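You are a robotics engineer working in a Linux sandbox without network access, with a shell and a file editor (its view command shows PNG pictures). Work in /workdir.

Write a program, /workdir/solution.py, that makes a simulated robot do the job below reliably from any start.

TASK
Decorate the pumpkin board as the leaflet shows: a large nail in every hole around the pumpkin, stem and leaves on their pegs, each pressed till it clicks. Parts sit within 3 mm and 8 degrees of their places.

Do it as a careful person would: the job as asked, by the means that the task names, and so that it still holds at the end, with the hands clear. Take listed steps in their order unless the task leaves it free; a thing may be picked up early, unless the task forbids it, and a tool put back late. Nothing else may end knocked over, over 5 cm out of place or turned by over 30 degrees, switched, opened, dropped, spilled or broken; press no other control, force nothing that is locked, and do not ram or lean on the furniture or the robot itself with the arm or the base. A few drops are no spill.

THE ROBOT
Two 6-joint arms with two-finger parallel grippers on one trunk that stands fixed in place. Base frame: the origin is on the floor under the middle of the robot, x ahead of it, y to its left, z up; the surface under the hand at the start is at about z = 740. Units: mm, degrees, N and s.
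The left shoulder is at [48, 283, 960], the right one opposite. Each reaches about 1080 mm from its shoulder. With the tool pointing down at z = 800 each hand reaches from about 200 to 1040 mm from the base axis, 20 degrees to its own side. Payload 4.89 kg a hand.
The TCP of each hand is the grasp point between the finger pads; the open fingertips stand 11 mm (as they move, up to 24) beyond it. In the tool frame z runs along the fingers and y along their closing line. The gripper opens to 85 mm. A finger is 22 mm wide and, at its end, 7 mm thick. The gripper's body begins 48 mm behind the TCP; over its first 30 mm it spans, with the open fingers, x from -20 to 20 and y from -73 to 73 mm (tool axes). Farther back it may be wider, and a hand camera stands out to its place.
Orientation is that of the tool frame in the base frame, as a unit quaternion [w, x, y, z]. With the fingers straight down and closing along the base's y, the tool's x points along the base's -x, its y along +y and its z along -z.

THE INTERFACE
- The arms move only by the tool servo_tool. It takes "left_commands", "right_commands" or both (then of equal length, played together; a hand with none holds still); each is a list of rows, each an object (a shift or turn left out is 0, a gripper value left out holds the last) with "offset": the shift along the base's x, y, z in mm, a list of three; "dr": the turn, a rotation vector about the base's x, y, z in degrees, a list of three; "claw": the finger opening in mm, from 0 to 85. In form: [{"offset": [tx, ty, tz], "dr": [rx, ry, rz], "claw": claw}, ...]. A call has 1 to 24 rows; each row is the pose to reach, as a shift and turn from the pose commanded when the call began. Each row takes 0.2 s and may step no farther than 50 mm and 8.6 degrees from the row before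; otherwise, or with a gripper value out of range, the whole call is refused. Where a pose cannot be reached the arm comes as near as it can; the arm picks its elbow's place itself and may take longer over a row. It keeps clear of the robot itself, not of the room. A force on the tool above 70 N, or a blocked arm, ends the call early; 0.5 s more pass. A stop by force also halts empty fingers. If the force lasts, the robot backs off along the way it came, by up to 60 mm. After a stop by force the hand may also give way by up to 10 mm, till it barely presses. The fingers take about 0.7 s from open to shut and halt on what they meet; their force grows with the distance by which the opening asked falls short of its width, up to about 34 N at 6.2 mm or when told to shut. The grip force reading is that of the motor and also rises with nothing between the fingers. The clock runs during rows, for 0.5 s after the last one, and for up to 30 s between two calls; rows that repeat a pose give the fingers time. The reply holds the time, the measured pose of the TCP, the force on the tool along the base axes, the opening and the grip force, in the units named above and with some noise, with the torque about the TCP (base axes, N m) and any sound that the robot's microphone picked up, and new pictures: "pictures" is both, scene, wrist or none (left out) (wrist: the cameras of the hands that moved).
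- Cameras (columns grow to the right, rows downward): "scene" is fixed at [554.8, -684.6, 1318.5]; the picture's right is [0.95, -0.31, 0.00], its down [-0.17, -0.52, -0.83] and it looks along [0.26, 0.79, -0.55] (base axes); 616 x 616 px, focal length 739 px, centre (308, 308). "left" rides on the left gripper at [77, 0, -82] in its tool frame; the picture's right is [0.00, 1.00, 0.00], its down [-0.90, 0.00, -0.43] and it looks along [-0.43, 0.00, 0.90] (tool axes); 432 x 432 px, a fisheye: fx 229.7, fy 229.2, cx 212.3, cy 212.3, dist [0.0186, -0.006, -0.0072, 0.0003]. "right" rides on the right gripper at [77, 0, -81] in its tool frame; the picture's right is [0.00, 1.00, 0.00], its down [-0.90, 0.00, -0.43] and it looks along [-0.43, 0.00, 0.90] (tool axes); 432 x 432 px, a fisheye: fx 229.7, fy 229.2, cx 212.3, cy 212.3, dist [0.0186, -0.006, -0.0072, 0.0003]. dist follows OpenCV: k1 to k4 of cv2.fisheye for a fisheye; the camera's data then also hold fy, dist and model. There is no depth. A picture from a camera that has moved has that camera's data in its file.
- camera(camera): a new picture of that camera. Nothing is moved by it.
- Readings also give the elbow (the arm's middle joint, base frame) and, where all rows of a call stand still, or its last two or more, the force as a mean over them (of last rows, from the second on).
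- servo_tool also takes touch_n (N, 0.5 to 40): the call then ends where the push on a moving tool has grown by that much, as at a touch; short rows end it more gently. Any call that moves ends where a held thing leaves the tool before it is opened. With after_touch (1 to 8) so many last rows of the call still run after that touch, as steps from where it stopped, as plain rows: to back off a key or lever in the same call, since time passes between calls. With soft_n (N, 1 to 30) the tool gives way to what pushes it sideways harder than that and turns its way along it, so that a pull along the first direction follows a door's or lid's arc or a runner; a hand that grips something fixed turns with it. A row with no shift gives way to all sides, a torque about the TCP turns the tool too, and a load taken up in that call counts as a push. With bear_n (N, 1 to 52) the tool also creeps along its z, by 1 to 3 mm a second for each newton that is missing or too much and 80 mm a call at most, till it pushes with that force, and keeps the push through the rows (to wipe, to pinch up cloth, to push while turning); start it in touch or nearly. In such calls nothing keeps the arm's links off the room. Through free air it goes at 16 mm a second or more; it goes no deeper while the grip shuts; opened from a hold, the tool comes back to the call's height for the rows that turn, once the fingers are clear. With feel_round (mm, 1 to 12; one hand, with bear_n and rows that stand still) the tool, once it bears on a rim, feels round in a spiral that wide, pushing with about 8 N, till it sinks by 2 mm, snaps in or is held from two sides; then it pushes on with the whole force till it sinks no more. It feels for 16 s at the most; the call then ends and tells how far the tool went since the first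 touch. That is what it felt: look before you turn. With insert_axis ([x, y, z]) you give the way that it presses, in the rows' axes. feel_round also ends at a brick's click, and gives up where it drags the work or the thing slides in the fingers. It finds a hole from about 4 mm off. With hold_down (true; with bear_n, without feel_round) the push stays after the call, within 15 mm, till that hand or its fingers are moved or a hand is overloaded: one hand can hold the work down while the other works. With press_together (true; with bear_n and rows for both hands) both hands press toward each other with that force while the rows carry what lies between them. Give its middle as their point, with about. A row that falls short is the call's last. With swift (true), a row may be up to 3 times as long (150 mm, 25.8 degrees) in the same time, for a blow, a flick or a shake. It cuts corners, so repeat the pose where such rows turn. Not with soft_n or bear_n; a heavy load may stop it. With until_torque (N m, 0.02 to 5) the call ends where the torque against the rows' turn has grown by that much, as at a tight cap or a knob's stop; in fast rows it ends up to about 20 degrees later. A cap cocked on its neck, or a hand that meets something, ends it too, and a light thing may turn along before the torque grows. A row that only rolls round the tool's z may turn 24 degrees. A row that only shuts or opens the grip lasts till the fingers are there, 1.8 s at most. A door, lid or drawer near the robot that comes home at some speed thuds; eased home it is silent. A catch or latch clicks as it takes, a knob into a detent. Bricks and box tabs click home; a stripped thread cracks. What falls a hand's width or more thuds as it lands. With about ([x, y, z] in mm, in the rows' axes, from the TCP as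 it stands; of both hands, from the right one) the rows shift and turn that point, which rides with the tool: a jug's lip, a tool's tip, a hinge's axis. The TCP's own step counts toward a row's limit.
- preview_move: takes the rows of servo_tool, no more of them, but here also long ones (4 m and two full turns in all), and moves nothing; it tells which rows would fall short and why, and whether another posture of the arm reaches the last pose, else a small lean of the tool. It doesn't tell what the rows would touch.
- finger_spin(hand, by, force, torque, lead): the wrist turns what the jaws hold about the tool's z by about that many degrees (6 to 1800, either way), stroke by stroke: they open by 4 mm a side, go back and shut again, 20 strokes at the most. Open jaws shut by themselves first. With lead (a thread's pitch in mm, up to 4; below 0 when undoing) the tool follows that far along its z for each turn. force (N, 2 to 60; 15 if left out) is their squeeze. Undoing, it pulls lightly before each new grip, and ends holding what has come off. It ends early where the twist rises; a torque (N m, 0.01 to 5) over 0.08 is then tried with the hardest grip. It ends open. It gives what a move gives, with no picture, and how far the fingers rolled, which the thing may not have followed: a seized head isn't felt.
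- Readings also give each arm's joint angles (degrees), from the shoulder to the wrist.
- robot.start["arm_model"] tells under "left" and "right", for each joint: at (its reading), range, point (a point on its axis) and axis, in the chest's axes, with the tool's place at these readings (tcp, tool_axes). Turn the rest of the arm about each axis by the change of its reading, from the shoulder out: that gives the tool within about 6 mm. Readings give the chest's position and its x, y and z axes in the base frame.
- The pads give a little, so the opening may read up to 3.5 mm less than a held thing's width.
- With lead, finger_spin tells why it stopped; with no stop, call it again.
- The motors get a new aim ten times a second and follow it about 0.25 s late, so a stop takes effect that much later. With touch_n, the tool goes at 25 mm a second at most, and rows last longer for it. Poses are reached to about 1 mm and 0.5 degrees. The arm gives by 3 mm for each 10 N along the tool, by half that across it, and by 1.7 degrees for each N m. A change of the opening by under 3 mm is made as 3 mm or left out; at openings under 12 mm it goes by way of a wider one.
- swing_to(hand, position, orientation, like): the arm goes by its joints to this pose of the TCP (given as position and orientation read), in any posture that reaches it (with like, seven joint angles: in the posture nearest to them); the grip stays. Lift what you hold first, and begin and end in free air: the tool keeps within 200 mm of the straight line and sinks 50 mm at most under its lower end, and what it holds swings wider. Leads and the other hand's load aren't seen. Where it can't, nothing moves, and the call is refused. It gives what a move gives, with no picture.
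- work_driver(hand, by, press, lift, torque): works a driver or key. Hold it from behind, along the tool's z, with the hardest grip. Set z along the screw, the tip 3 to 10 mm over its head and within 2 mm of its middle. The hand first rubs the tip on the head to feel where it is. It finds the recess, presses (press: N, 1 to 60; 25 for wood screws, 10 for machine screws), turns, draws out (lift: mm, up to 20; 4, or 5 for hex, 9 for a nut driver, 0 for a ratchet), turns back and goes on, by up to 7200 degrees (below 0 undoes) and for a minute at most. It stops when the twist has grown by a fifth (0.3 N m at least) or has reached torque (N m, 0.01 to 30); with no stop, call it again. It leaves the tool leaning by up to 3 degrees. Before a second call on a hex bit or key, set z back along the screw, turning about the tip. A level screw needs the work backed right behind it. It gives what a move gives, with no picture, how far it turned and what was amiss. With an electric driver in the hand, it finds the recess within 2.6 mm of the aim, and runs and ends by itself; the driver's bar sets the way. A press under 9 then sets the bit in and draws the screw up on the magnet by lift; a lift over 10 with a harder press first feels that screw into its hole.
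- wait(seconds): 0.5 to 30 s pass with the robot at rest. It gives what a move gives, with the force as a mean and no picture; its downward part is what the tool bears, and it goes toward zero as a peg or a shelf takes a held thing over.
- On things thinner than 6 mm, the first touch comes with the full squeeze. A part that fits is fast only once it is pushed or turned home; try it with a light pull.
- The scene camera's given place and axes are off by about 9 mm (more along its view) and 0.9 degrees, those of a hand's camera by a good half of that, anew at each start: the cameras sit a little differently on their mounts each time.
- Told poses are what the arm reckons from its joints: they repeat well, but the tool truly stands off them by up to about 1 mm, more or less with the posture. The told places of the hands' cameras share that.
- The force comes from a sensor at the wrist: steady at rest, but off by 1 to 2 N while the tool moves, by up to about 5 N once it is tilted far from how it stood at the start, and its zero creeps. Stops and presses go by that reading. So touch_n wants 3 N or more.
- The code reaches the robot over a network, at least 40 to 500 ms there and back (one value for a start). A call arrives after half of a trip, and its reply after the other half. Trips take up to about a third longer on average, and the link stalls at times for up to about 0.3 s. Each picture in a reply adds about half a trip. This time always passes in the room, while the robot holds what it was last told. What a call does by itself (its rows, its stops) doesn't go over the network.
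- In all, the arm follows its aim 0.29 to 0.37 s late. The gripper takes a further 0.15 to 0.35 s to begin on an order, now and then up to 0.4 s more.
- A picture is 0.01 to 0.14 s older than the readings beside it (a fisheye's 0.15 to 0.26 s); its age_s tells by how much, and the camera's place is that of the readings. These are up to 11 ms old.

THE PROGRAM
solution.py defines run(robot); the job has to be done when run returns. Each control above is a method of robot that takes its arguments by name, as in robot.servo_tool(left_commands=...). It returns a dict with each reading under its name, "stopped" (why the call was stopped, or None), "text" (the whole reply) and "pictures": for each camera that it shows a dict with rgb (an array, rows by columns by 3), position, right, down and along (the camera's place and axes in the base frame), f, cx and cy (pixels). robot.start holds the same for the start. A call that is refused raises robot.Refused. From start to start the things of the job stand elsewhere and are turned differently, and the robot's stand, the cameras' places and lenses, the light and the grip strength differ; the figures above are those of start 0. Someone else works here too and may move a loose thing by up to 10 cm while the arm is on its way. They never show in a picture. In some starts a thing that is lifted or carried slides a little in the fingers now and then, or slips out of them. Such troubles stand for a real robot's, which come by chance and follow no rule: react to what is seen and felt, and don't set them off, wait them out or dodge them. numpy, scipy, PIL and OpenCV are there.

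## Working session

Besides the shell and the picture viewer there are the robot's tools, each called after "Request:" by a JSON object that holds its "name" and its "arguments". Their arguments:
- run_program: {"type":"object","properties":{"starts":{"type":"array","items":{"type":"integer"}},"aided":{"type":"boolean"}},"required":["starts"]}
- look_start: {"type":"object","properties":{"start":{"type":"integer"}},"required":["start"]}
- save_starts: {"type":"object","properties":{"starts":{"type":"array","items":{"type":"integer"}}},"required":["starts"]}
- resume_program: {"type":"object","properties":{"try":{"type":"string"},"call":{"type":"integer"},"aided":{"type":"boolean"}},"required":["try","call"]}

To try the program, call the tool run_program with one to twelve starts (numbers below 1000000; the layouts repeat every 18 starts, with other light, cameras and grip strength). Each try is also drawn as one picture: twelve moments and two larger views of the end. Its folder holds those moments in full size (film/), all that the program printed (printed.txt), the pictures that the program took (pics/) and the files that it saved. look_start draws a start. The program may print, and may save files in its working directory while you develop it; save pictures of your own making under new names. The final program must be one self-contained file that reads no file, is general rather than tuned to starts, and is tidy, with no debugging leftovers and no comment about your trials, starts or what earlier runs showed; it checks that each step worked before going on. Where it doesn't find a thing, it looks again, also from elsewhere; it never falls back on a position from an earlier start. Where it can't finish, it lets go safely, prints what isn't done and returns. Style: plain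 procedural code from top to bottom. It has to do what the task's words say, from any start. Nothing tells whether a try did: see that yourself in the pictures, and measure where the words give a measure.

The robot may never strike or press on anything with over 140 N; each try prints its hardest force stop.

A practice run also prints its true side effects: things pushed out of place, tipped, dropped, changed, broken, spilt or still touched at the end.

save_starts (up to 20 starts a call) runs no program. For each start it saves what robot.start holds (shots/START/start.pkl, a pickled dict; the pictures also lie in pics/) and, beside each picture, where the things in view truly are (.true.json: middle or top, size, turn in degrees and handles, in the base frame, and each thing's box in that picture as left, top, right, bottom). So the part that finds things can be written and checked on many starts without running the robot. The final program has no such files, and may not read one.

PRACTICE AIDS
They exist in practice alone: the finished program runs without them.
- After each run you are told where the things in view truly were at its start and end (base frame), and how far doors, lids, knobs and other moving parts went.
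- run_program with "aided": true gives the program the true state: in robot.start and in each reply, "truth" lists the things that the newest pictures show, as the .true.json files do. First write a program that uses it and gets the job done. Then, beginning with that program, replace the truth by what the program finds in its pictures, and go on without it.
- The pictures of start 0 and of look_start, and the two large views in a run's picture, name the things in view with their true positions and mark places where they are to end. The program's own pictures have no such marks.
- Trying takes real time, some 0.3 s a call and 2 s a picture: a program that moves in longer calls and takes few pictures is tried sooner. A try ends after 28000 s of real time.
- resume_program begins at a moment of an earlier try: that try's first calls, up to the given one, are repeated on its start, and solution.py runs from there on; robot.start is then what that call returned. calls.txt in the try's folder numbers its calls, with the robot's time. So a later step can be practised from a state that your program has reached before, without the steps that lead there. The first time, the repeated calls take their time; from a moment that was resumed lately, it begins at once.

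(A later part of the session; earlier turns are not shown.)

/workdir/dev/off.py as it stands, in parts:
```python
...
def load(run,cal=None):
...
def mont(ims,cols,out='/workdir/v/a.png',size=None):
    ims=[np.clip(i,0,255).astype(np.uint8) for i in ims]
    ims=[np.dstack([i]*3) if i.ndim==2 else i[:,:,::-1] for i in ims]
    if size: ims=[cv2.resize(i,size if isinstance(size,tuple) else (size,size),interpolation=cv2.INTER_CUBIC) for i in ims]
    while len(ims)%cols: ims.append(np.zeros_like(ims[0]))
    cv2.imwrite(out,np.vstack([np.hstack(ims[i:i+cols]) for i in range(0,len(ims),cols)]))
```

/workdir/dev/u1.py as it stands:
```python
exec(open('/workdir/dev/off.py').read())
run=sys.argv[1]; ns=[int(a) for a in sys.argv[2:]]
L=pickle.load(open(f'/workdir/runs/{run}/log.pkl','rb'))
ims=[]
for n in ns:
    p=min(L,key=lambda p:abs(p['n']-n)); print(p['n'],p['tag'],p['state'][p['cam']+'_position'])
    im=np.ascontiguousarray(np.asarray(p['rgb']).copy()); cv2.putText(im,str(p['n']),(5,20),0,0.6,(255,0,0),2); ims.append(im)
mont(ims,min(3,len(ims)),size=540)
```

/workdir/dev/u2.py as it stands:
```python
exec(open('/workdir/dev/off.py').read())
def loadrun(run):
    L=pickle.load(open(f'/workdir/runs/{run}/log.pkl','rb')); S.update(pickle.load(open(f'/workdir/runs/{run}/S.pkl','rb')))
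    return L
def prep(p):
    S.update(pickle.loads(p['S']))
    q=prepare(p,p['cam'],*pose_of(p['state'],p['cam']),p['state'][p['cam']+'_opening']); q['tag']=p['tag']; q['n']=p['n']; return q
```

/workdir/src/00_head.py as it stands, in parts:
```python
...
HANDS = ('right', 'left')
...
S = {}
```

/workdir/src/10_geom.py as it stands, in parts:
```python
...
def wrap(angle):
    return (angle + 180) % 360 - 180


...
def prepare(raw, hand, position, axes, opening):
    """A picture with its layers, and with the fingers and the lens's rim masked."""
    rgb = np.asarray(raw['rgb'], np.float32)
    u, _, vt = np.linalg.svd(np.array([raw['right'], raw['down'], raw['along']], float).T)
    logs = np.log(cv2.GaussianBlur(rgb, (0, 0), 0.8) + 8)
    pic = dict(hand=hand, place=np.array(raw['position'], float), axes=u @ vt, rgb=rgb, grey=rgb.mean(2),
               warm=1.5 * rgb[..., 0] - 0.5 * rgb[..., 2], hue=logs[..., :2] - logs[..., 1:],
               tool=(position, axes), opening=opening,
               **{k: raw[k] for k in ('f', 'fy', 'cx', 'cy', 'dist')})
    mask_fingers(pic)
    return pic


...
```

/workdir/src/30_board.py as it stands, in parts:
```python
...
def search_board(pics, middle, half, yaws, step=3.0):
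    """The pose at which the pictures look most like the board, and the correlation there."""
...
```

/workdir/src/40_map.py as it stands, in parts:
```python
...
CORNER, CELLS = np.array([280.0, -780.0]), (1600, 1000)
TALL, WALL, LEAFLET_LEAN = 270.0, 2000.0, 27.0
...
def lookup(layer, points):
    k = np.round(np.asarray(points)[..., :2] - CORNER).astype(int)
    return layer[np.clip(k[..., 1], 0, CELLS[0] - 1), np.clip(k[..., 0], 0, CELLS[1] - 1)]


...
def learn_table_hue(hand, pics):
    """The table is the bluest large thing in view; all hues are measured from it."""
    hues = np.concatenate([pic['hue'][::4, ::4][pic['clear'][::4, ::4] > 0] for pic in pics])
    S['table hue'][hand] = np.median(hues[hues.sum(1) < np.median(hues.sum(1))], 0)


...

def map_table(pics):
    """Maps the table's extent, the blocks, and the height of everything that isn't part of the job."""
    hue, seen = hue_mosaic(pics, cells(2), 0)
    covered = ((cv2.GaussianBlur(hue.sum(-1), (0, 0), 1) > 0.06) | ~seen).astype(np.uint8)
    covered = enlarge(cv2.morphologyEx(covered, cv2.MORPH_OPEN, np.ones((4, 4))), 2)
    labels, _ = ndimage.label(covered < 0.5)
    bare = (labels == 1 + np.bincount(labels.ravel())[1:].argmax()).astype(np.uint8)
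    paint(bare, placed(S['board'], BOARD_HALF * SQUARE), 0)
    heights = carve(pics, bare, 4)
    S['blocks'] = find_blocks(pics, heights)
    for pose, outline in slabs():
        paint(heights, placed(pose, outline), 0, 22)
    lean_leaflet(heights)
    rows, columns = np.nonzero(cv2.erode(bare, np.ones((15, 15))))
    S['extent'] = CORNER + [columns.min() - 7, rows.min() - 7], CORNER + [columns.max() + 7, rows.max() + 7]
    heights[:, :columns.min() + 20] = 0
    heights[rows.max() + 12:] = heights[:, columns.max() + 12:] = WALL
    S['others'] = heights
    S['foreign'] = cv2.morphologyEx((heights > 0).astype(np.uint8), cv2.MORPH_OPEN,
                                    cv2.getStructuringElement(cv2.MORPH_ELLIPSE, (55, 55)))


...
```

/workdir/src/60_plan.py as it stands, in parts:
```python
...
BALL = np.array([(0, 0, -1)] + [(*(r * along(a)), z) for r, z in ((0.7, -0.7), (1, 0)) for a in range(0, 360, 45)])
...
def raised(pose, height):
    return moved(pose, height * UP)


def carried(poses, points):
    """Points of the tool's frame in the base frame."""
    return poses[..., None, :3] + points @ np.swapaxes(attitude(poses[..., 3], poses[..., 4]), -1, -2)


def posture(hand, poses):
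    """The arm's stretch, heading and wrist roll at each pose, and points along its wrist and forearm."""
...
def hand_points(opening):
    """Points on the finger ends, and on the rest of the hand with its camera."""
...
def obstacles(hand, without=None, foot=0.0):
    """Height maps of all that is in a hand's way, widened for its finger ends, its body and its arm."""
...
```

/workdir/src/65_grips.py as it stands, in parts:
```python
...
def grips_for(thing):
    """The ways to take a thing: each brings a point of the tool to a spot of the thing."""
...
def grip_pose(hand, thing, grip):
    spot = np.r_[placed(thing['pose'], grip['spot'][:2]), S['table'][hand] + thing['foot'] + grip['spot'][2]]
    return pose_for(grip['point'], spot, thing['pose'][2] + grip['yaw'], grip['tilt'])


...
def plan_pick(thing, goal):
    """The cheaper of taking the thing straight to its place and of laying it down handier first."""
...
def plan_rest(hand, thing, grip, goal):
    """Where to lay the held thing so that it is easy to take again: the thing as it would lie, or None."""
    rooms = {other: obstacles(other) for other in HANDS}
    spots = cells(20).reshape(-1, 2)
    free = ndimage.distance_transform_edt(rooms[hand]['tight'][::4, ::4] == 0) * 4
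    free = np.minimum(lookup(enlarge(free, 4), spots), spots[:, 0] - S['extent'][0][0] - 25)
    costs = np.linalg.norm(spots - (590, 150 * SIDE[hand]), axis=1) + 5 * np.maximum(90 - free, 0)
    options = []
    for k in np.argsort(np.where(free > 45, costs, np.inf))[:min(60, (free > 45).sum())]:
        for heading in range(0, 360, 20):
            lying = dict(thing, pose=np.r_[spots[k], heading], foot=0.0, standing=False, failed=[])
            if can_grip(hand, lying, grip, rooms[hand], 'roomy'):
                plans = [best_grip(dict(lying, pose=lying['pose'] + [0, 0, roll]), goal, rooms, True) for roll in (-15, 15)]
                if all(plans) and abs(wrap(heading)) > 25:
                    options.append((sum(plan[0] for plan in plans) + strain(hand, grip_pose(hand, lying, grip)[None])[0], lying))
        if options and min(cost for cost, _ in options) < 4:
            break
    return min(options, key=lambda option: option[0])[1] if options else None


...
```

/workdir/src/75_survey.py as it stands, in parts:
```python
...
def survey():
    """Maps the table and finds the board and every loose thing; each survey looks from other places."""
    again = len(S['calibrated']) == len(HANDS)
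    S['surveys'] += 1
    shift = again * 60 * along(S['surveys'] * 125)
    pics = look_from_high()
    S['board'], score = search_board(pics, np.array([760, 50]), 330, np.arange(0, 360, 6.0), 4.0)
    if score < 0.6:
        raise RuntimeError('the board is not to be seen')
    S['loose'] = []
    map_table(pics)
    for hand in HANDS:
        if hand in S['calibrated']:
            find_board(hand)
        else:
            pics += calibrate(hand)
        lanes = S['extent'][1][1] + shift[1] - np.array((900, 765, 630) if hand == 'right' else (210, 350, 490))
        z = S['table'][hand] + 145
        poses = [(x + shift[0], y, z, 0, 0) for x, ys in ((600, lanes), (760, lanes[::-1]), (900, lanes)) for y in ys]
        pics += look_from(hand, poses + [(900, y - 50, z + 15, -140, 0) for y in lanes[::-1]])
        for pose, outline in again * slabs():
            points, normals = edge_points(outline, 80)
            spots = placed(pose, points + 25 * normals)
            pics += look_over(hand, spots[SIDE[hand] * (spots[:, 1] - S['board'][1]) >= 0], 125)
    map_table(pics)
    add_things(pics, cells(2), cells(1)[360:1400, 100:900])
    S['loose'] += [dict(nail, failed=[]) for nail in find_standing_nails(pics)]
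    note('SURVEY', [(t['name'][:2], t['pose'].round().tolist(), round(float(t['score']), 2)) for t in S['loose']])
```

View /workdir/v/a.png

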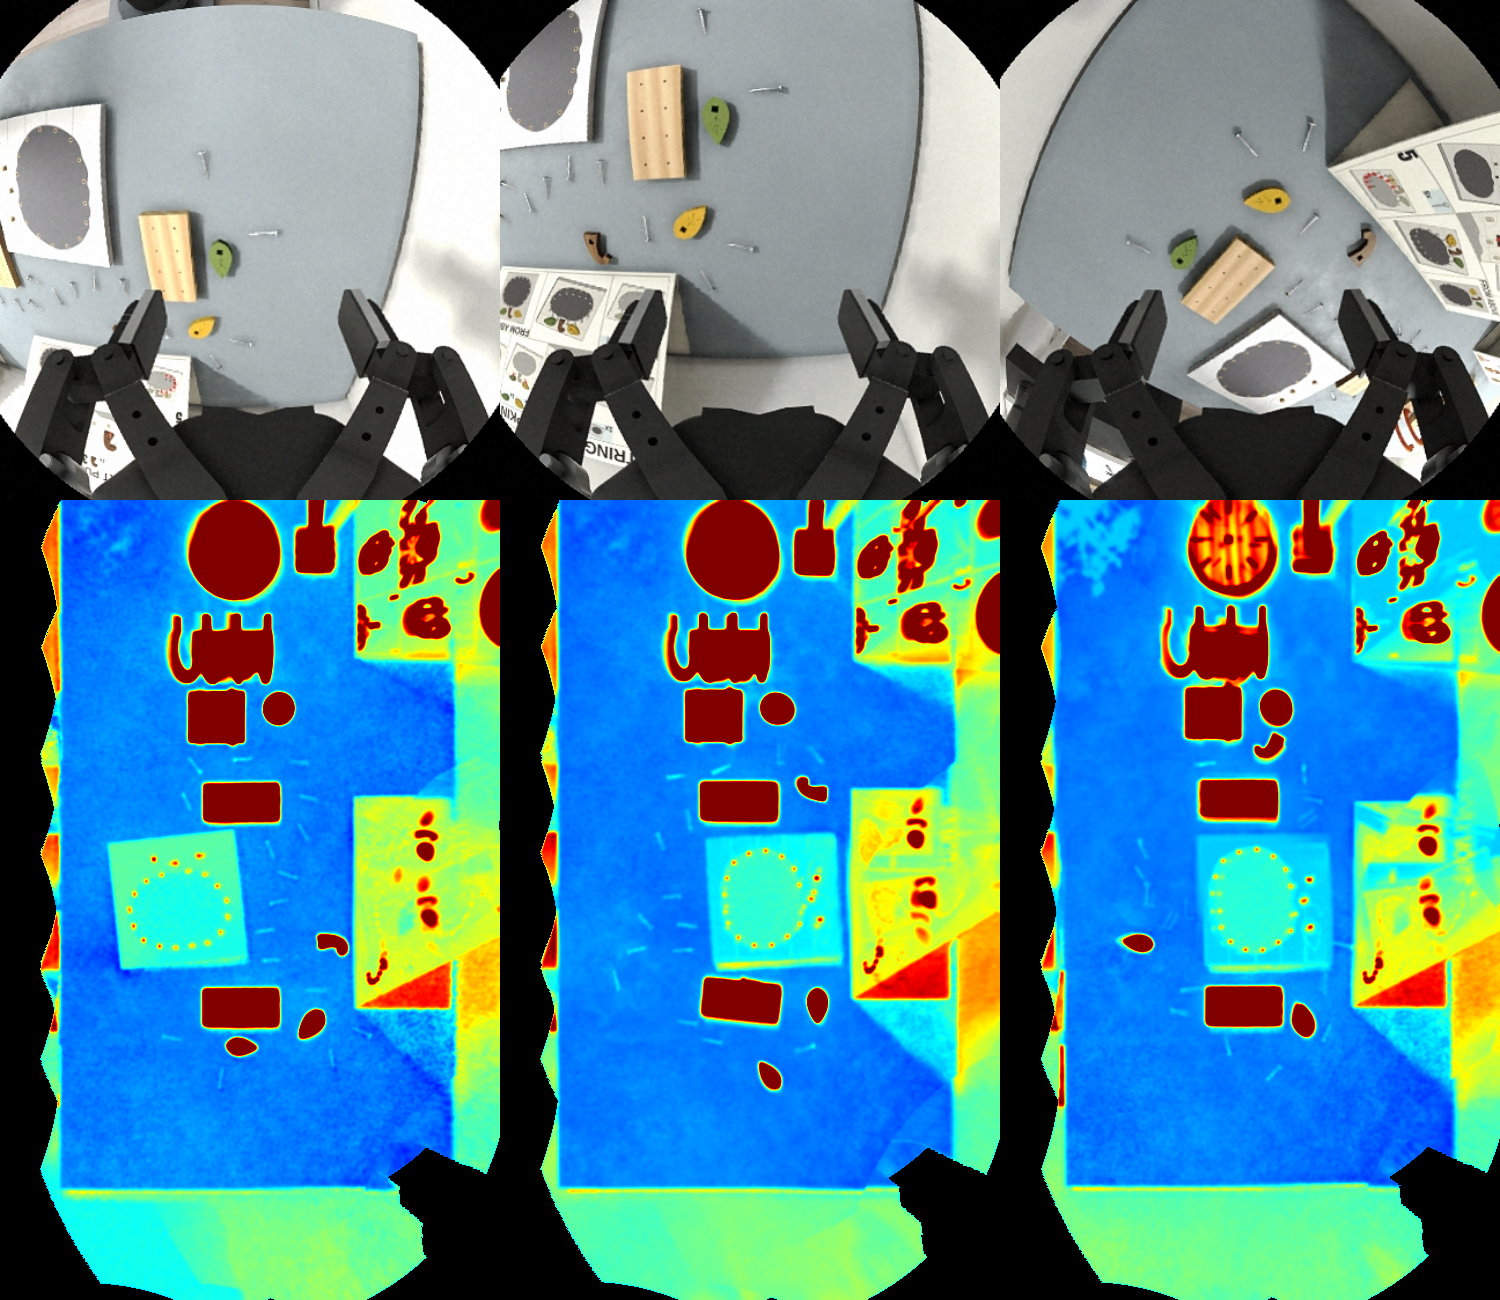

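```bash
cd /workdir; python3 - <<'E'
def sub(f,a,b):
    s=open(f).read(); assert s.count(a)==1,(f,a,s.count(a)); open(f,'w').write(s.replace(a,b))
sub('src/10_geom.py',"""    pic = dict(hand=hand,""","""    glare = np.clip((rgb.mean(2, keepdims=True) - 215) / 25, 0, 1)
    pic = dict(hand=hand,""")
sub('src/10_geom.py',"hue=logs[..., :2] - logs[..., 1:],","hue=logs[..., :2] - logs[..., 1:] + 0.04 * glare,")
sub('src/40_map.py',"""    rows, columns = np.nonzero(cv2.erode(bare, np.ones((15, 15))))
    S['extent'] = CORNER + [columns.min() - 7, rows.min() - 7], CORNER + [columns.max() + 7, rows.max() + 7]
    heights[:, :columns.min() + 20] = 0
    heights[rows.max() + 12:] = heights[:, columns.max() + 12:] = WALL
""","""    front, back, left = table_edges(bare)
    S['front'], S['left'] = CORNER + (front, left)
    heights[:, :front + 27] = 0
    heights[left + 5:] = heights[:, back + 5:] = WALL
""")
sub('src/40_map.py',"def map_table",'''def table_edges(bare):
    """The map's columns of the table's front and back edges and the row of its left edge; walls stand at the last two."""
    rows = bare[bare.any(1)]
    fronts, backs = rows.argmax(1), CELLS[1] - rows[:, ::-1].argmax(1)
    front = int(np.median(fronts))
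    left = np.percentile(CELLS[0] - bare[::-1, front + 40:front + 540].argmax(0), 35)
    return front, int(np.median(backs[backs >= np.percentile(backs, 80)])), int(left)


def map_table''')
sub('src/50_things.py',"S['extent'][0][0]","S['front']")
sub('src/65_grips.py',"S['extent'][0][0]","S['front']")
sub('src/75_survey.py',"S['extent'][1][1]","S['left']")
E
cat > dev/u7.py <<'E'
exec(open('/workdir/dev/u2.py').read())
ims=[]
for s in (0,1,3,4,5,6):
    L=loadrun(f'014_start{s}')
    S['mount']={h:np.zeros(6) for h in HANDS}; S['table']={h:740.0 for h in HANDS}
    pics=[prep(p) for p in L[:13]]
    for h in HANDS: learn_table_hue(h,[p for p in pics if p['hand']==h])
    S['board'], score = search_board(pics, np.array([760, 50]), 330, np.arange(0, 360, 6.0), 4.0)
    map_table(pics)
    print(s,S['front'],S['left'],CORNER[0]+np.argmax(S['others'][900]>1000))
    ims.append(cv2.resize(cv2.applyColorMap(np.clip(S['others']/270*255,0,255).astype(np.uint8),cv2.COLORMAP_JET)[:,:,::-1],(500,800)))
mont(ims,3)
E
python3 dev/u7.py; cat dev/t20.py
```

```text
0 405.0 593.0 1203.0
1 402.0 599.0 1198.0
3 399.0 613.0 1212.0
4 398.0 597.0 1198.0
5 400.0 595.0 1200.0
6 396.0 653.0 1198.0
src=open('/workdir/dev/t18.py').read().split("if __name__")[0]; exec(src)
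def why(hand,pose,opening,room):
    ends,body=hand_points(round(opening)); out=[]
    for pts,layer,m in ((ends,'tight',0),(body,'body',2),(None,'arm',8)):
        sp=(posture(hand,pose[None])[3][:,:,None]+45*BALL).reshape(-1,3) if pts is None else carried(pose,pts)
        c=sp[:,2]-S['table'][hand]-lookup(room[layer],sp)-m
        if c.min()<0: out.append(f'{layer}{c.min():.0f}@{sp[c.argmin()].round()}')
    return out
if __name__=='__main__':
  for s in (5,6):
    setup(s); t=S['loose'][0]; print(s,t['pose'])
    for h in ('right',):
        room=obstacles(h,t)
        for g in grips_for(t)[::2]:
            p=grip_pose(h,t,g); sp,hd,roll,_=posture(h,np.array([p,raised(p,30)]))
            if sp[0]<850: print(h,round(wrap(p[3])),g['tilt'],sp.round(),roll[0].round(),why(h,p,g['opening'],room))
```

View /workdir/v/a.png

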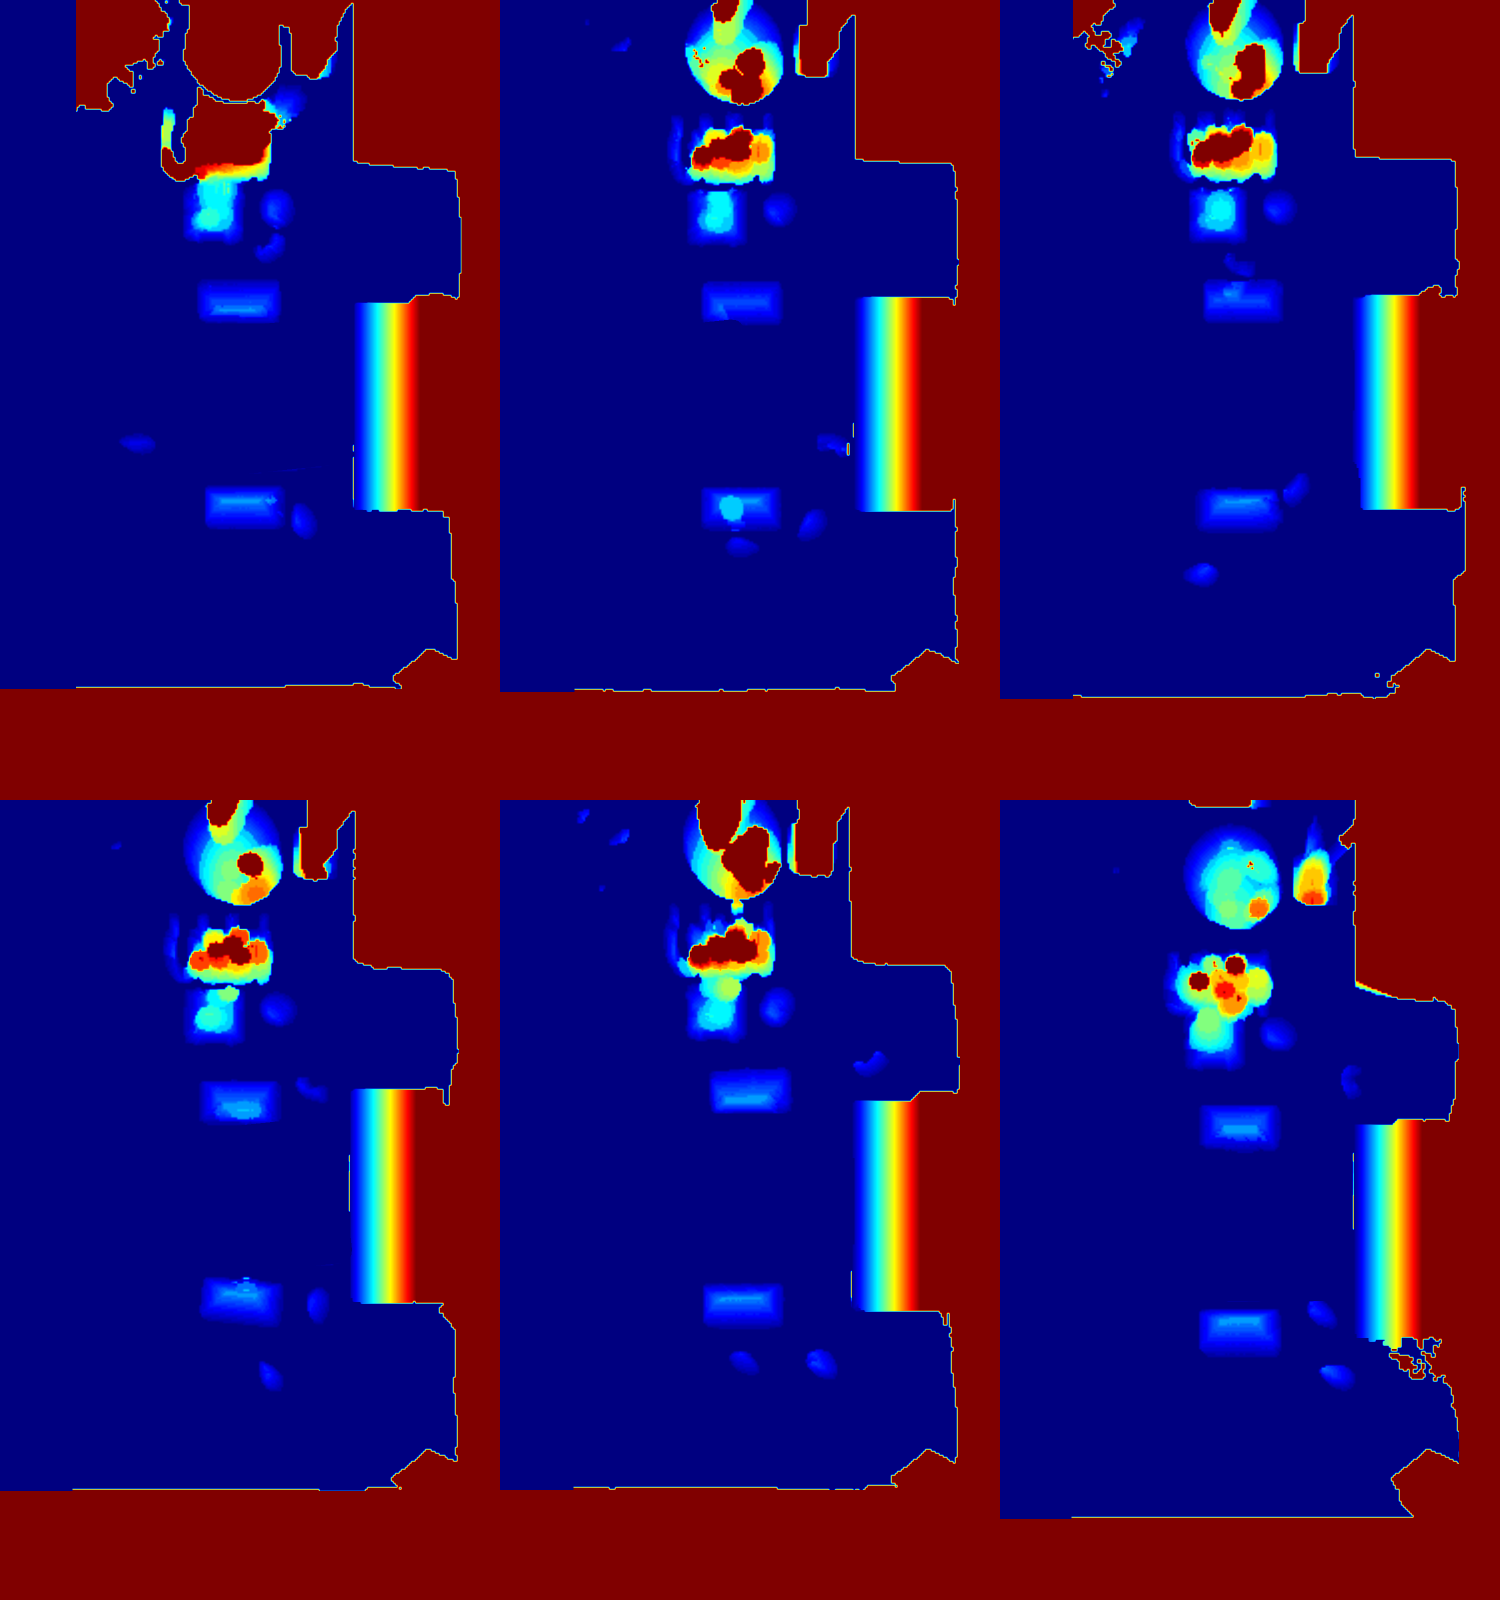

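```bash
cd /workdir; cat >> dev/u2.py <<'E'
def note(*a): pass
def why(hand,pose,opening,room,fit='tight'):
    ends,body=hand_points(round(opening)); out=[]
    for pts,layer,m in ((ends,fit,0),(body,'body',2),(None,'arm',8)):
        sp=(posture(hand,pose[None])[3][:,:,None]+45*BALL).reshape(-1,3) if pts is None else carried(pose,pts)
        c=sp[:,2]-S['table'][hand]-lookup(room[layer],sp)-m
        if c.min()<0: out.append(f'{layer}{c.min():.0f}@{sp[c.argmin()].round()}')
    return out
def fixold():
    if 'extent' in S: S['front'],S['left']=S['extent'][0][0]+7,S['extent'][1][1]
E
cat > dev/u8.py <<'E'
exec(open('/workdir/dev/u2.py').read())
for s,pose in ((5,(1036.9,-264.8,43)),(6,(980.3,-208.1,153.8))):
    L=loadrun(f'014_start{s}'); fixold(); S['set']=[]; S['done']=[]
    t=dict(name='stem',pose=np.array(pose),foot=0.0,failed=[],score=1); S['loose']=[t]
    h='right'; room=obstacles(h,t)
    print(s,plan_pick(t,'stem'))
    for g in grips_for(t)[::2]:
        p=grip_pose(h,t,g); sp,hd,roll,_=posture(h,np.array([p,raised(p,30)]))
        if sp[0]<850: print(g['kind'],round(wrap(p[3])),g['tilt'],sp.round(),roll[0].round(),why(h,p,g['opening'],room))
E
python3 dev/u8.py
```

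```text
5 None
sides 133 20 [833. 834.] -129.0 []
sides 133 30 [817. 816.] -129.0 ['body-7@[1029. -186.  825.]']
sides 133 40 [806. 804.] -131.0 ['body-32@[1029. -186.  800.]']
sides 133 50 [802. 799.] -134.0 ['body-51@[1029. -185.  784.]']
sides -47 -20 [833. 834.] 51.0 []
sides -47 -30 [817. 816.] 51.0 ['body-7@[1029. -186.  825.]']
ends 43 -10 [828. 830.] -43.0 ['arm-69@[ 664. -446.  949.]']
ends 43 -20 [798. 799.] -43.0 ['arm-76@[ 762. -445.  942.]']
ends 43 -30 [770. 770.] -43.0 ['arm-114@[ 808. -462.  905.]']
ends -137 10 [828. 830.] 137.0 ['body-73@[1067. -187.  838.]', 'arm-69@[ 664. -446.  949.]']
ends -137 20 [798. 799.] 137.0 ['arm-76@[ 762. -445.  942.]']
ends -137 30 [770. 770.] 137.0 ['arm-114@[ 808. -462.  905.]']
ends -137 40 [749. 747.] 139.0 ['arm-164@[ 806. -462.  855.]']
ends -137 50 [737. 733.] 142.0 ['arm-207@[ 792. -448.  812.]']
6 None
sides -116 0 [831. 833.] 121.0 ['body-34@[1040. -136.  825.]', 'arm-66@[ 736. -368.  954.]']
sides -116 10 [803. 805.] 118.0 ['arm-53@[ 765. -397.  967.]']
sides -116 20 [779. 781.] 117.0 ['arm-71@[ 792. -425.  949.]']
sides -116 30 [758. 758.] 117.0 ['arm-96@[ 789. -390.  923.]']
sides -116 40 [741. 740.] 117.0 ['arm-133@[ 759. -351.  886.]']
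sides -116 50 [731. 728.] 118.0 ['arm-187@[ 779. -377.  832.]']
sides 64 0 [831. 833.] -59.0 ['arm-66@[ 736. -368.  954.]']
sides 64 -10 [803. 805.] -62.0 ['arm-53@[ 765. -397.  967.]']
sides 64 -20 [779. 781.] -63.0 ['arm-71@[ 792. -425.  949.]']
sides 64 -30 [758. 758.] -63.0 ['arm-96@[ 789. -390.  923.]']
ends 154 0 [834. 836.] -150.0 ['arm-69@[ 738. -375.  950.]']
ends 154 10 [799. 801.] -149.0 ['arm-60@[ 760. -356.  960.]']
ends 154 20 [772. 772.] -149.0 ['arm-72@[ 759. -359.  947.]']
ends 154 30 [748. 748.] -149.0 ['arm-98@[ 757. -353.  922.]']
ends 154 40 [732. 730.] -151.0 ['arm-57@[ 738. -338.  888.]']
ends 154 50 [725. 721.] -154.0 ['arm-57@[ 725. -337.  879.]']
ends -26 0 [834. 836.] 30.0 ['arm-69@[ 738. -375.  950.]']
ends -26 -10 [799. 801.] 31.0 ['arm-60@[ 760. -356.  960.]']
ends -26 -20 [772. 772.] 31.0 ['arm-72@[ 759. -359.  947.]']
ends -26 -30 [748. 748.] 31.0 ['arm-98@[ 757. -353.  922.]']
```

```bash
cd /workdir; for s in 0 5; do echo == $s; grep SURVEY runs/014_start$s/notes.txt | cut -c1-1100; done; grep -n "\[96[0-9]\.\|\[ 96[0-9]\." runs/014_start0/notes.txt | grep -v SURVEY | cut -c1-200 | head; grep -n "70[5-9]\.[0-9]* *1[67]" runs/014_start5/notes.txt | grep -v SURVEY | cut -c1-200 | head; grep " board \|part " runs/014_start5/notes.txt | cut -c1-120
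```

```text
== 0
107 t202 SURVEY [('gr', [563.0, 106.0, 174.0], 0.95), ('st', [834.0, -292.0, 30.0], 0.92), ('ye', [887.0, 274.0, 89.0], 0.95), ('na', [619.0, 60.0, 299.0], 0.74), ('na', [896.0, -147.0, 324.0], 0.74), ('na', [903.0, -192.0, 189.0], 0.73), ('na', [936.0, 287.0, 294.0], 0.72), ('na', [819.0, 365.0, 132.0], 0.71), ('na', [696.0, -249.0, 356.0], 0.66), ('na', [652.0, 197.0, 355.0], 0.66), ('na', [656.0, 40.0, 267.0], 0.65), ('na', [633.0, 242.0, 14.0], 0.64), ('na', [925.0, 183.0, 276.0], 0.62), ('na', [727.0, 307.0, 256.0], 0.59), ('na', [566.0, -27.0, 240.0], 0.55), ('na', [578.0, 12.0, 274.0], 0.51), ('na', [832.0, 135.0, 270.0], 0.46), ('na', [879.0, 133.0, 271.0], 0.45), ('na', [990.0, -165.0, 90.0], 0.43), ('na', [706.0, 244.0, 276.0], 0.41), ('na', [960.0, 107.0, 12.0], 0.39), ('na', [815.0, 249.0, 265.0], 0.39), ('na', [915.0, 148.0, 179.0], 0.38), ('na', [888.0, -240.0, 85.0], 0.32), ('na', [834.0, -289.0, 132.0], 0.27), ('na', [697.0, 256.0, 313.0], 0.27)]
262 t511 SURVEY [('gr', [563.0, 106.0, 533.0], 0.8), ('st', [840.0, -304.0, 31.0], 0.82), ('ye', [888.0, 274.0, 88.0], 0.94), ('na', [896.0, -147.0, 323.0], 0.71), ('na', [904.0, -192.0, 189.0], 0.7), ('na', [936.0, 288.0, 294.0], 0.67), ('na', [819.0, 365.0, 131.0], 0.65), ('na', [653.0, 197.0, 355.0], 0.64), ('na', [697.0, -249.0, 356.0], 0.64), ('na', [619.0, 60.0, 299.0], 0.63), ('na', [727.0, 308.0, 256.0], 0.6), ('na', [634.0, 243.0, 14.0], 0.59), ('na', [656.0, 39.0, 266.0], 0.58), ('na', [888.0, -240.0, 86.0], 0.56), ('na', [577.0, 12.0, 275.0], 0.55), ('na', [925.0, 185.0, 276.0], 0.54), ('na', [570.0, -76.0, 67.0], 0.54), ('na', [566.0, -27.0, 240.0], 0.51), ('na', [881.0, 125.0, 269.0], 0.49), ('na', [832.0, 125.0, 271.0], 0.47), ('na', [1008.0, -182.0, 352.0], 0.46), ('na', [730.0, 127.0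, 270.0], 0.45), ('na', [878.0, -94.0, 90.0], 0.44), ('na', [962.0, 108.0, 192.0], 0.41), ('na', [706.0, 246.0, 265.0], 0.36), ('na', [778.0, -160.0, 273.0], 0.35), ('na', [825.0, 241.0, 153.0], 0.32), ('na', [823.0, -159.0, 203.0], 0.29), ('na', [778.0, 252.0, 277.0], 0.29), ('na', [982.0
== 5
106 t200 SURVEY [('gr', [753.0, 338.0, 19.0], 0.86), ('ye', [914.0, 340.0, 234.0], 0.96), ('st', [1037.0, -265.0, 43.0], 0.85), ('na', [916.0, 200.0, 301.0], 0.73), ('na', [939.0, -71.0, 353.0], 0.72), ('na', [595.0, -178.0, 144.0], 0.71), ('na', [840.0, 318.0, 331.0], 0.71), ('na', [655.0, -195.0, 197.0], 0.69), ('na', [623.0, -284.0, 271.0], 0.69), ('na', [561.0, -93.0, 192.0], 0.68), ('na', [635.0, 180.0, 211.0], 0.68), ('na', [944.0, 136.0, 352.0], 0.67), ('na', [933.0, 268.0, -2.0], 0.66), ('na', [954.0, -302.0, 120.0], 0.66), ('na', [656.0, 338.0, 139.0], 0.65), ('na', [773.0, -244.0, 138.0], 0.65), ('na', [952.0, -177.0, 53.0], 0.6), ('na', [748.0, 116.0, 271.0], 0.46), ('na', [935.0, -197.0, 227.0], 0.45), ('na', [549.0, 186.0, 85.0], 0.44), ('na', [708.0, 168.0, 40.0], 0.43), ('na', [851.0, 115.0, 269.0], 0.38), ('na', [701.0, 116.0, 271.0], 0.38)]
239 t453 SURVEY [('gr', [753.0, 338.0, 19.0], 0.84), ('ye', [914.0, 339.0, 235.0], 0.97), ('st', [1037.0, -265.0, 43.0], 0.85), ('na', [635.0, 180.0, 212.0], 0.73), ('na', [655.0, -195.0, 197.0], 0.7), ('na', [939.0, -71.0, 353.0], 0.7), ('na', [840.0, 318.0, 331.0], 0.7), ('na', [917.0, 200.0, 301.0], 0.69), ('na', [558.0, -93.0, 192.0], 0.69), ('na', [774.0, -244.0, 137.0], 0.68), ('na', [933.0, 268.0, -1.0], 0.67), ('na', [595.0, -178.0, 144.0], 0.66), ('na', [954.0, -301.0, 119.0], 0.65), ('na', [623.0, -286.0, 272.0], 0.65), ('na', [943.0, 136.0, 352.0], 0.64), ('na', [655.0, 339.0, 139.0], 0.62), ('na', [549.0, 185.0, 86.0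], 0.54), ('na', [953.0, -176.0, 53.0], 0.53), ('na', [708.0, 168.0, 40.0], 0.49), ('na', [724.0, 260.0, 0.0], 0.39), ('na', [822.0, 213.0, 178.0], 0.38), ('na', [702.0, 113.0, 269.0], 0.37), ('na', [841.0, -177.0, 201.0], 0.36), ('na', [750.0, 112.0, 269.0], 0.34), ('na', [746.0, -110.0, 89.0], 0.34), ('na', [848.0, -112.0, 88.0], 0.33), ('na', [851.0, 111.0, 269.0], 0.32), ('na', [813.0, 252.0, 282.0], 0.32), ('na', [781.0, 250.0, 248.0], 0.26), ('na', [1017
372 t706 SURVEY [('gr', [752.0, 338.0, 18.0], 0.84), ('ye', [914.0, 339.0, 233.0], 0.96), ('st', [1037.0, -265.0, 43.0], 0.87), ('na', [634.0, 180.0, 212.0], 0.72), ('na', [839.0, 319.0, 331.0], 0.71), ('na', [939.0, -71.0, 353.0], 0.7), ('na', [774.0, -244.0, 138.0], 0.7), ('na', [558.0, -93.0, 192.0], 0.7), ('na', [595.0, -178.0, 144.0], 0.7), ('na', [655.0, -195.0, 197.0], 0.69), ('na', [917.0, 200.0, 301.0], 0.69), ('na', [954.0, -302.0, 119.0], 0.68), ('na', [934.0, 268.0, -2.0], 0.68), ('na', [623.0, -286.0, 272.0], 0.66), ('na', [943.0, 136.0, 352.0], 0.65), ('na', [655.0, 340.0, 139.0], 0.64), ('na', [549.0, 185.0, 85.0], 0.62), ('na', [953.0, -176.0, 53.0], 0.54), ('na', [708.0, 168.0, 40.0], 0.48), ('na', [746.0, -106.0, 89.0], 0.39), ('na', [812.0, 253.0, 286.0], 0.35), ('na', [851.0, 111.0, 269.0], 0.34), ('na', [725.0, 260.0, 0.0], 0.32), ('na', [841.0, -177.0, 200.0], 0.32), ('na', [750.0, 112.0, 268.0], 0.3), ('na', [847.0, -112.0, 89.0], 0.3), ('na', [987.0, -167.0, 90.0], 0.28), ('na', [780.0, 250.0, 249.0], 0.25)]
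505 t958 SURVEY [('gr', [753.0, 338.0, 18.0], 0.84), ('ye', [914.0, 340.0, 234.0], 0.96), ('st', [1037.0, -265.0, 44.0], 0.89), ('na', [634.0, 180.0, 211.0], 0.74), ('na', [939.0, -71.0, 353.0], 0.71), ('na', [954.0, -301.0, 119.0], 0.7), ('na', [839.0, 319.0, 331.0], 0.7), ('na', [654.0, -195.0, 197.0], 0.7), ('na', [917.0, 200.0, 301.0], 0.69), ('na', [558.0, -93.0, 192.0], 0.69), ('na', [774.0, -244.0, 138.0], 0.68), ('na', [623.0, -286.0, 272.0], 0.68), ('na', [595.0, -178.0, 144.0], 0.66), ('na', [943.0, 136.0, 352.0], 0.65), ('na', [933.0, 268.0, 358.0], 0.64), ('na', [655.0, 339.0, 139.0], 0.63), ('na', [549.0, 185.0, 85.0], 0.59), ('na', [952.0, -177.0, 53.0], 0.54), ('na', [707.0, 168.0, 40.0], 0.51), ('na', [972.0, -77.0, 349.0], 0.46), ('na', [812.0, 253.0, 286.0], 0.37), ('na', [723.0, 260.0, 0.0], 0.36), ('na', [840.0, -177.0, 200.0], 0.33), ('na', [746.0, -110.0, 90.0], 0.32), ('na', [851.0, 111.0, 269.0], 0.32), ('na', [1019.0, -196.0, 160.0], 0.32), ('na', [1074.0, -216.0, 327.0], 0.3), ('na', [1147.0, -240.0, 336.0], 0.27), ('na', [698.0, -110.0, 88.0], 0.26)]
638 t1212 SURVEY [('gr', [752.0, 338.0, 19.0], 0.84), ('ye', [914.0, 339.0, 234.0], 0.98), ('st', [1037.0, -265.0, 42.0], 0.86), ('na', [634.0, 180.0, 212.0], 0.73), ('na', [939.0, -71.0, 353.0], 0.71), ('na', [840.0, 319.0, 331.0], 0.7), ('na', [558.0, -93.0, 192.0], 0.69), ('na', [654.0, -195.0, 197.0], 0.69), ('na', [917.0, 200.0, 301.0], 0.69), ('na', [774.0, -244.0, 138.0], 0.69), ('na', [623.0, -286.0, 272.0], 0.66), ('na', [594.0, -177.0, 144.0], 0.65), ('na', [933.0, 268.0, -2.0], 0.65), ('na', [954.0, -301.0, 119.0], 0.64), ('na', [943.0, 136.0, 352.0], 0.64), ('na', [655.0, 339.0, 139.0], 0.64), ('na', [953.0, -176.0, 53.0], 0.56), ('na', [548.0, 185.0, 86.0], 0.54), ('na', [707.0, 168.0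, 40.0], 0.48), ('na', [724.0, 260.0, 0.0], 0.38), ('na', [848.0, -112.0, 89.0], 0.35), ('na', [745.0, -110.0, 90.0], 0.35), ('na', [701.0, 113.0, 269.0], 0.34), ('na', [812.0, 253.0, 286.0], 0.33), ('na', [851.0, 111.0, 269.0], 0.32), ('na', [841.0, -177.0, 201.0], 0.29), ('na', [1048.0, -243.0, 325.0], 0.25)]
296:1055 t2310 look nail [961.82 107.73 192.34] 0.41 -> [([962.0, 107.9, 192.5], 0.39, 0.81)]
395:1188 t2617 no plan [962.01 107.86 192.52] 0.39
406:1192 t2625 no plan [962.01 107.86 192.52] 0.39
417:1203 t2660 look nail [962.01 107.86 192.52] 0.39 -> [([961.3, 107.6, 192.5], 0.43, 0.88)]
219:1208 t2501 look nail [707.44 168.01  40.3 ] 0.48 -> [([699.4, 196.7, -0.8], 0.45, 0.21), ([709.4, 169.6, 40.8], 0.44, 0.28)]
653 t1274 part yellow leaf [-1.18  1.34  0.49] True [771.83   2.87  89.38]
655 t1275 part yellow leaf [-0.88 -0.14 -0.01] True [771.79   2.59  89.36]
676 t1323 part green leaf [-2.13  2.22 -1.89] True [771.98   3.1   89.44]
678 t1324 part green leaf [ 1.91 -1.08  1.17] True [771.95   2.98  89.43]
718 t1419 board [772.12   2.84  89.59]
758 t1511 board [772.27   2.55  89.6 ]
805 t1617 board [771.88   2.53  89.76]
856 t1728 board [771.82   2.81  89.53]
881 t1786 board [771.97   2.91  89.38]
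921 t1878 board [772.22   2.67  89.17]
961 t1965 board [772.53   2.62  89.18]
1000 t2050 board [772.02   2.71  89.15]
1042 t2144 board [762.78   1.78  88.57]
1065 t2195 board [762.84   1.92  88.59]
1090 t2248 board [762.77   1.9   88.63]
1123 t2320 board [762.89   1.73  88.66]
1154 t2382 board [762.84   1.88  88.57]
1194 t2473 board [763.07   1.52  88.32]
1239 t2571 board [763.08   1.82  88.27]
```

```bash
cd /workdir; grep SURVEY runs/014_start3/notes.txt | head -1 | cut -c1-1000; awk '$1>=725' runs/014_start3/notes.txt | grep -v "SURVEY\|heard: snap\|probe\|pushed\| board " | awk '{k=$3 $4 $5 $6; if($3=="no"){c[k]++; if(c[k]>1) next}; print}' | cut -c1-170 | head -95; echo; awk '$1>=1005 && $1<=1045' runs/014_start5/notes.txt | cut -c1-200
```

```text
106 t235 SURVEY [('ye', [701.0, 357.0, 9.0], 0.94), ('st', [766.0, -246.0, 90.0], 0.88), ('gr', [868.0, 203.0, 275.0], 0.89), ('na', [695.0, 307.0, 169.0], 0.82), ('na', [944.0, -143.0, 137.0], 0.78), ('na', [915.0, -1.0, 199.0], 0.75), ('na', [861.0, -21.0, 266.0], 0.74), ('na', [777.0, 337.0, 218.0], 0.74), ('na', [746.0, 188.0, 177.0], 0.74), ('na', [912.0, -86.0, 239.0], 0.73), ('na', [873.0, -227.0, 279.0], 0.72), ('na', [572.0, -144.0, 287.0], 0.7), ('na', [953.0, 330.0, 238.0], 0.69), ('na', [892.0, -153.0, 342.0], 0.68), ('na', [613.0, -197.0, 108.0], 0.66), ('na', [938.0, 229.0, 73.0], 0.65), ('na', [893.0, 57.0, 59.0], 0.63), ('na', [697.0, 190.0, 174.0], 0.61), ('na', [794.0, 108.0, 182.0], 0.48), ('na', [762.0, -239.0, 190.0], 0.45), ('na', [795.0, -43.0, 182.0], 0.41), ('na', [794.0, 4.0, 180.0], 0.38), ('na', [987.0, 221.0, 271.0], 0.3), ('na', [814.0, 199.0, 179.0], 0.3), ('na', [710.0, -127.0, 21.0], 0.3), ('na', [706.0, -164.0, 277.0], 0.29), ('na', [818.0, 262.0, 179.
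733 t1852 GOAL 13 right shank 0 False
741 t1869 look nail [ 761.81 -239.49  189.87] 0.45 -> []
741 t1869 no plan [747.63 188.49  -3.11] 0.62
741 t1869 GOAL 13 right shank 10 False
746 t1882 look nail [793.62 107.63 181.87] 0.48 -> [([796.2, 106.8, 179.2], 0.35, 0.12)]
746 t1882 GOAL 13 right shank 0 False
751 t1895 look nail [ 710.38 -126.7    20.59] 0.30 -> [([709.6, -159.4, 229.1], 0.3, 0.0)]
751 t1895 GOAL 13 right shank 0 False
756 t1906 look nail [794.91 -42.69 181.59] 0.41 -> [([774.2, -41.3, 325.1], 0.55, 0.91)]
756 t1906 cannot grip
756 t1906 GOAL 13 left faces -10 False
764 t1927 look nail [986.95 220.81 270.63] 0.30 -> []
764 t1927 GOAL 13 left shank 0 False
768 t1935 look nail [794.01   4.32 179.59] 0.38 -> [([794.0, 5.4, 180.4], 0.44, 0.16)]
768 t1935 GOAL 13 left faces 0 False
772 t1944 look nail [774.23 -41.27 325.06] 0.55 -> [([770.0, -38.3, 148.7], 0.49, 0.91)]
772 t1944 cannot grip
772 t1944 GOAL 13 left shank 0 False
776 t1953 look nail [703.8  174.09   0.08] 0.38 -> [([697.2, 190.3, 174.3], 0.51, 0.54), ([710.2, 145.7, 249.3], 0.4, 0.33)]
776 t1953 cannot grip
776 t1953 GOAL 13 left shank 0 False
780 t1962 look nail [813.85 198.77 179.44] 0.30 -> [([816.8, 213.5, 178.1], 0.33, 0.18)]
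780 t1962 GOAL 13 left faces 30 False
785 t1976 look nail [ 705.68 -164.14  277.43] 0.29 -> [([712.3, -147.7, 0.7], 0.33, 0.13)]
785 t1976 no plan [697.22 190.27 174.28] 0.51
785 t1976 GOAL 13 left faces 0 False
789 t1990 look nail [818.05 261.64 179.47] 0.27 -> []
789 t1990 GOAL 13 left shank 0 False
793 t2000 look nail [814.56 249.26 261.31] 0.26 -> [([812.9, 252.1, 282.3], 0.33, 0.42)]
931 t2304 GOAL 13 left faces 0 False
937 t2346 look nail [746.7  188.63 176.85] 0.61 -> [([749.5, 188.1, 355.1], 0.51, 0.44), ([763.5, 176.1, 183.7], 0.31, 0.47)]
937 t2346 cannot grip
937 t2346 GOAL 13 left faces 0 False
942 t2362 look nail [ 710.19 -126.83   21.16] 0.53 -> [([710.0, -125.8, 21.4], 0.36, 0.44), ([685.4, -116.0, 112.0], 0.31, 0.14)]
942 t2362 no plan [696.45 190.17 173.65] 0.39
942 t2362 GOAL 13 left shank 0 False
946 t2373 look nail [796.82   6.24 183.48] 0.50 -> [([794.5, 5.4, 180.4], 0.45, 0.1)]
946 t2373 no plan [749.5  188.09 355.09] 0.51
946 t2373 no plan [768.46 -38.92 148.39] 0.43
946 t2373 no plan [640.67 -36.65 182.68] 0.42
946 t2373 no plan [1137.23 -212.42  329.83] 0.35
946 t2373 GOAL 13 left faces 20 False
950 t2389 look nail [623.86 -41.44  27.1 ] 0.41 -> [([625.1, -35.8, 203.4], 0.31, 0.71)]
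950 t2389 GOAL 13 left shank 0 False
955 t2408 look nail [814.2  246.57 283.31] 0.39 -> []
955 t2408 GOAL 13 left faces 10 False
960 t2424 look nail [789.65 -43.81 181.3 ] 0.33 -> [([777.7, -44.0, 315.6], 0.49, 0.64)]
960 t2424 cannot grip
960 t2424 GOAL 13 left shank 20 False
964 t2435 look nail [740.68 252.38 279.14] 0.34 -> [([741.8, 248.8, 270.6], 0.35, 0.21), ([707.0, 244.8, 263.9], 0.33, 0.31)]
964 t2435 GOAL 13 left faces 10 False
968 t2447 look nail [ 710.02 -125.83   21.4 ] 0.36 -> [([709.6, -158.9, 236.8], 0.41, 0.18), ([684.1, -116.9, 116.9], 0.38, 0.14), ([710.0, -126.0, 20.9], 0.33, 0.64)]
968 t2447 cannot grip
968 t2447 no plan [ 713.15 -154.68  232.64] 0.31
968 t2447 GOAL 13 left faces 40 False
972 t2459 look nail [777.73 -43.98 315.62] 0.49 -> [([767.3, -37.7, 150.9], 0.39, 0.98)]
972 t2459 cannot grip
972 t2459 GOAL 13 left faces 10 False
976 t2472 look nail [775.31 -73.67 196.13] 0.29 -> [([776.5, -43.5, 318.8], 0.51, 0.78)]
976 t2472 cannot grip
976 t2472 GOAL 13 left faces 30 False
980 t2483 look nail [776.53 -43.46 318.78] 0.51 -> []
980 t2483 search [776.53 -43.46]
990 t2498 no plan [775.71 -42.49 318.29] 0.58
990 t2498 GOAL 13 left shank 0 False
994 t2519 look nail [793.78 105.08 176.56] 0.41 -> [([769.3, 117.4, 246.5], 0.52, 0.69), ([785.6, 88.6, 244.9], 0.36, 0.68)]
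994 t2519 cannot grip
994 t2519 GOAL 13 right faces 0 False
999 t2537 look nail [ 818.96 -159.78  206.25] 0.42 -> []
999 t2537 GOAL 13 right shank 0 False
1003 t2549 look nail [ 817.97 -148.96  254.98] 0.41 -> [([817.8, -162.4, 205.1], 0.3, 0.43)]
1003 t2549 GOAL 13 right shank 0 False
1007 t2560 look nail [ 740.32 -148.95  278.48] 0.37 -> []
1007 t2560 GOAL 13 left head 50.00 True
1012 t2579 look nail [769.34 117.43 246.52] 0.52 -> [([768.7, 119.5, 248.1], 0.31, 0.65)]
1015 t2589 take left head 50.00 180 [-7.3  0.  20.6] touched True 0.55 [ 0.31 -0.25  0.28]
1017 t2592 width 0.00 24.20
1019 t2596 GOAL 13 left faces 10 False
1024 t2616 look nail [703.23 -44.67 270.29] 0.29 -> []
1024 t2616 GOAL 13 left shank 0 False
1029 t2634 look nail [795.04   5.05 180.84] 0.49 -> [([794.0, 5.2, 180.3], 0.44, 0.16)]
1029 t2634 no way to grip
1029 t2634 no plan [669.65 -59.17 294.34] 0.28
1029 t2634 GOAL 13 left head 50.00 True
1033 t2649 look nail [713.19 150.33 244.15] 0.28 -> [([741.8, 150.2, 258.2], 0.31, 0.14)]
1033 t2649 GOAL 13 left faces 0 False
1037 t2666 look nail [733.94 -29.28 203.11] 0.26 -> []
1037 t2666 GOAL 13 left faces 30 False
1041 t2676 look nail [775.71 -42.49 318.29] 0.58 -> [([775.9, -42.6, 317.6], 0.51, 0.79)]
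1044 t2684 take left faces 30 100 [ 0.    0.   26.18] touched True 0.54 [-0.06 -0.72 -0.26]
1046 t2688 width 0.00 26.40
1050 t2702 laid [580. 240.  40.] -0.50 0.00
1052 t2706 GOAL 13 left head 50.00 True
1057 t2719 look nail [580. 240.  40.] 1.00 -> []
1057 t2719 search [580. 240.]

1005 t2058 nail 7 yaw 20.00 drop 1.93 True [-0.08 -0.3 ]
1007 t2064 probe (0, 0) 2.70 [-0.07  0.37]
1008 t2069 TEXT heard: snap
1008 t2069 pushed 12.40 [0.21 0.27] True [-1.8, -2.1, 13.7]
1010 t2073 GOAL 8 left shank -10 False
1015 t2086 look nail [933.09 268.03  -2.14] 0.65 -> [([934.2, 268.0, -1.8], 0.73, 0.32)]
1018 t2093 take left shank -10 0 [ 1.5   0.   22.69] touched True -0.13 [-0.23 -0.02 -0.5 ]
1020 t2096 width 2.80 24.40
1024 t2109 laid [540.  60.  40.] -0.50 2.80
1026 t2113 GOAL 8 left head 50.00 True
1031 t2122 look nail [540.  60.  40.] 1.00 -> [([540.7, 57.9, 42.3], 0.71, 0.6)]
1034 t2130 take left head 50.00 180 [-7.3  0.  20.6] touched True -0.06 [ 0.1  -0.43 -0.33]
1036 t2132 width 10.80 29.40
1042 t2144 board [762.78   1.78  88.57]
```

```bash
cd /workdir; python3 dev/u1.py 014_start0 1053 1055 1203; cp v/a.png v/b.png; python3 dev/u1.py 014_start3 754 756 770; python3 -c "
import cv2,numpy as np
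cv2.imwrite('v/a.png',np.vstack([cv2.imread('v/b.png'),cv2.imread('v/a.png')]))"; python3 - <<'E'
import json,glob
seen={}
for f in glob.glob('/workdir/shots/*/pics/*.true.json'):
    d=json.load(open(f)); d=d if isinstance(d,list) else d.get('things',d)
    for t in d:
        seen.setdefault(t['name'],(t.get('centre') or t.get('middle'),t.get('size')))
for k,v in seen.items(): print(k,v)
E
```

```text
1053 look_over/look_closely/fetch [955.7, 106.2, 786.6]
1055 look_closely/fetch/advance [950.5, 105.1, 794.8]
1203 look_closely/fetch/advance [950.7, 105.3, 795.2]
754 look_over/look_closely/fetch [871.2, -39.8, 781.5]
756 look_closely/fetch/advance [797.0, -41.8, 812.0]
770 look_over/look_closely/fetch [848.8, 21.7, 782.2]
drilled pumpkin board ([685.0, 28.0, 753.0], [250.0, 250.0, 27.0])
large nail ([747.0, 189.0, 743.0], [11.0, 11.0, 40.0])
curly stem ([752.0, -254.0, 746.0], [45.0, 54.0, 12.0])
thick green leaf ([766.0, 345.0, 746.0], [62.0, 34.0, 12.0])
thick yellow leaf ([793.0, 401.0, 746.0], [63.0, 34.0, 12.0])
```

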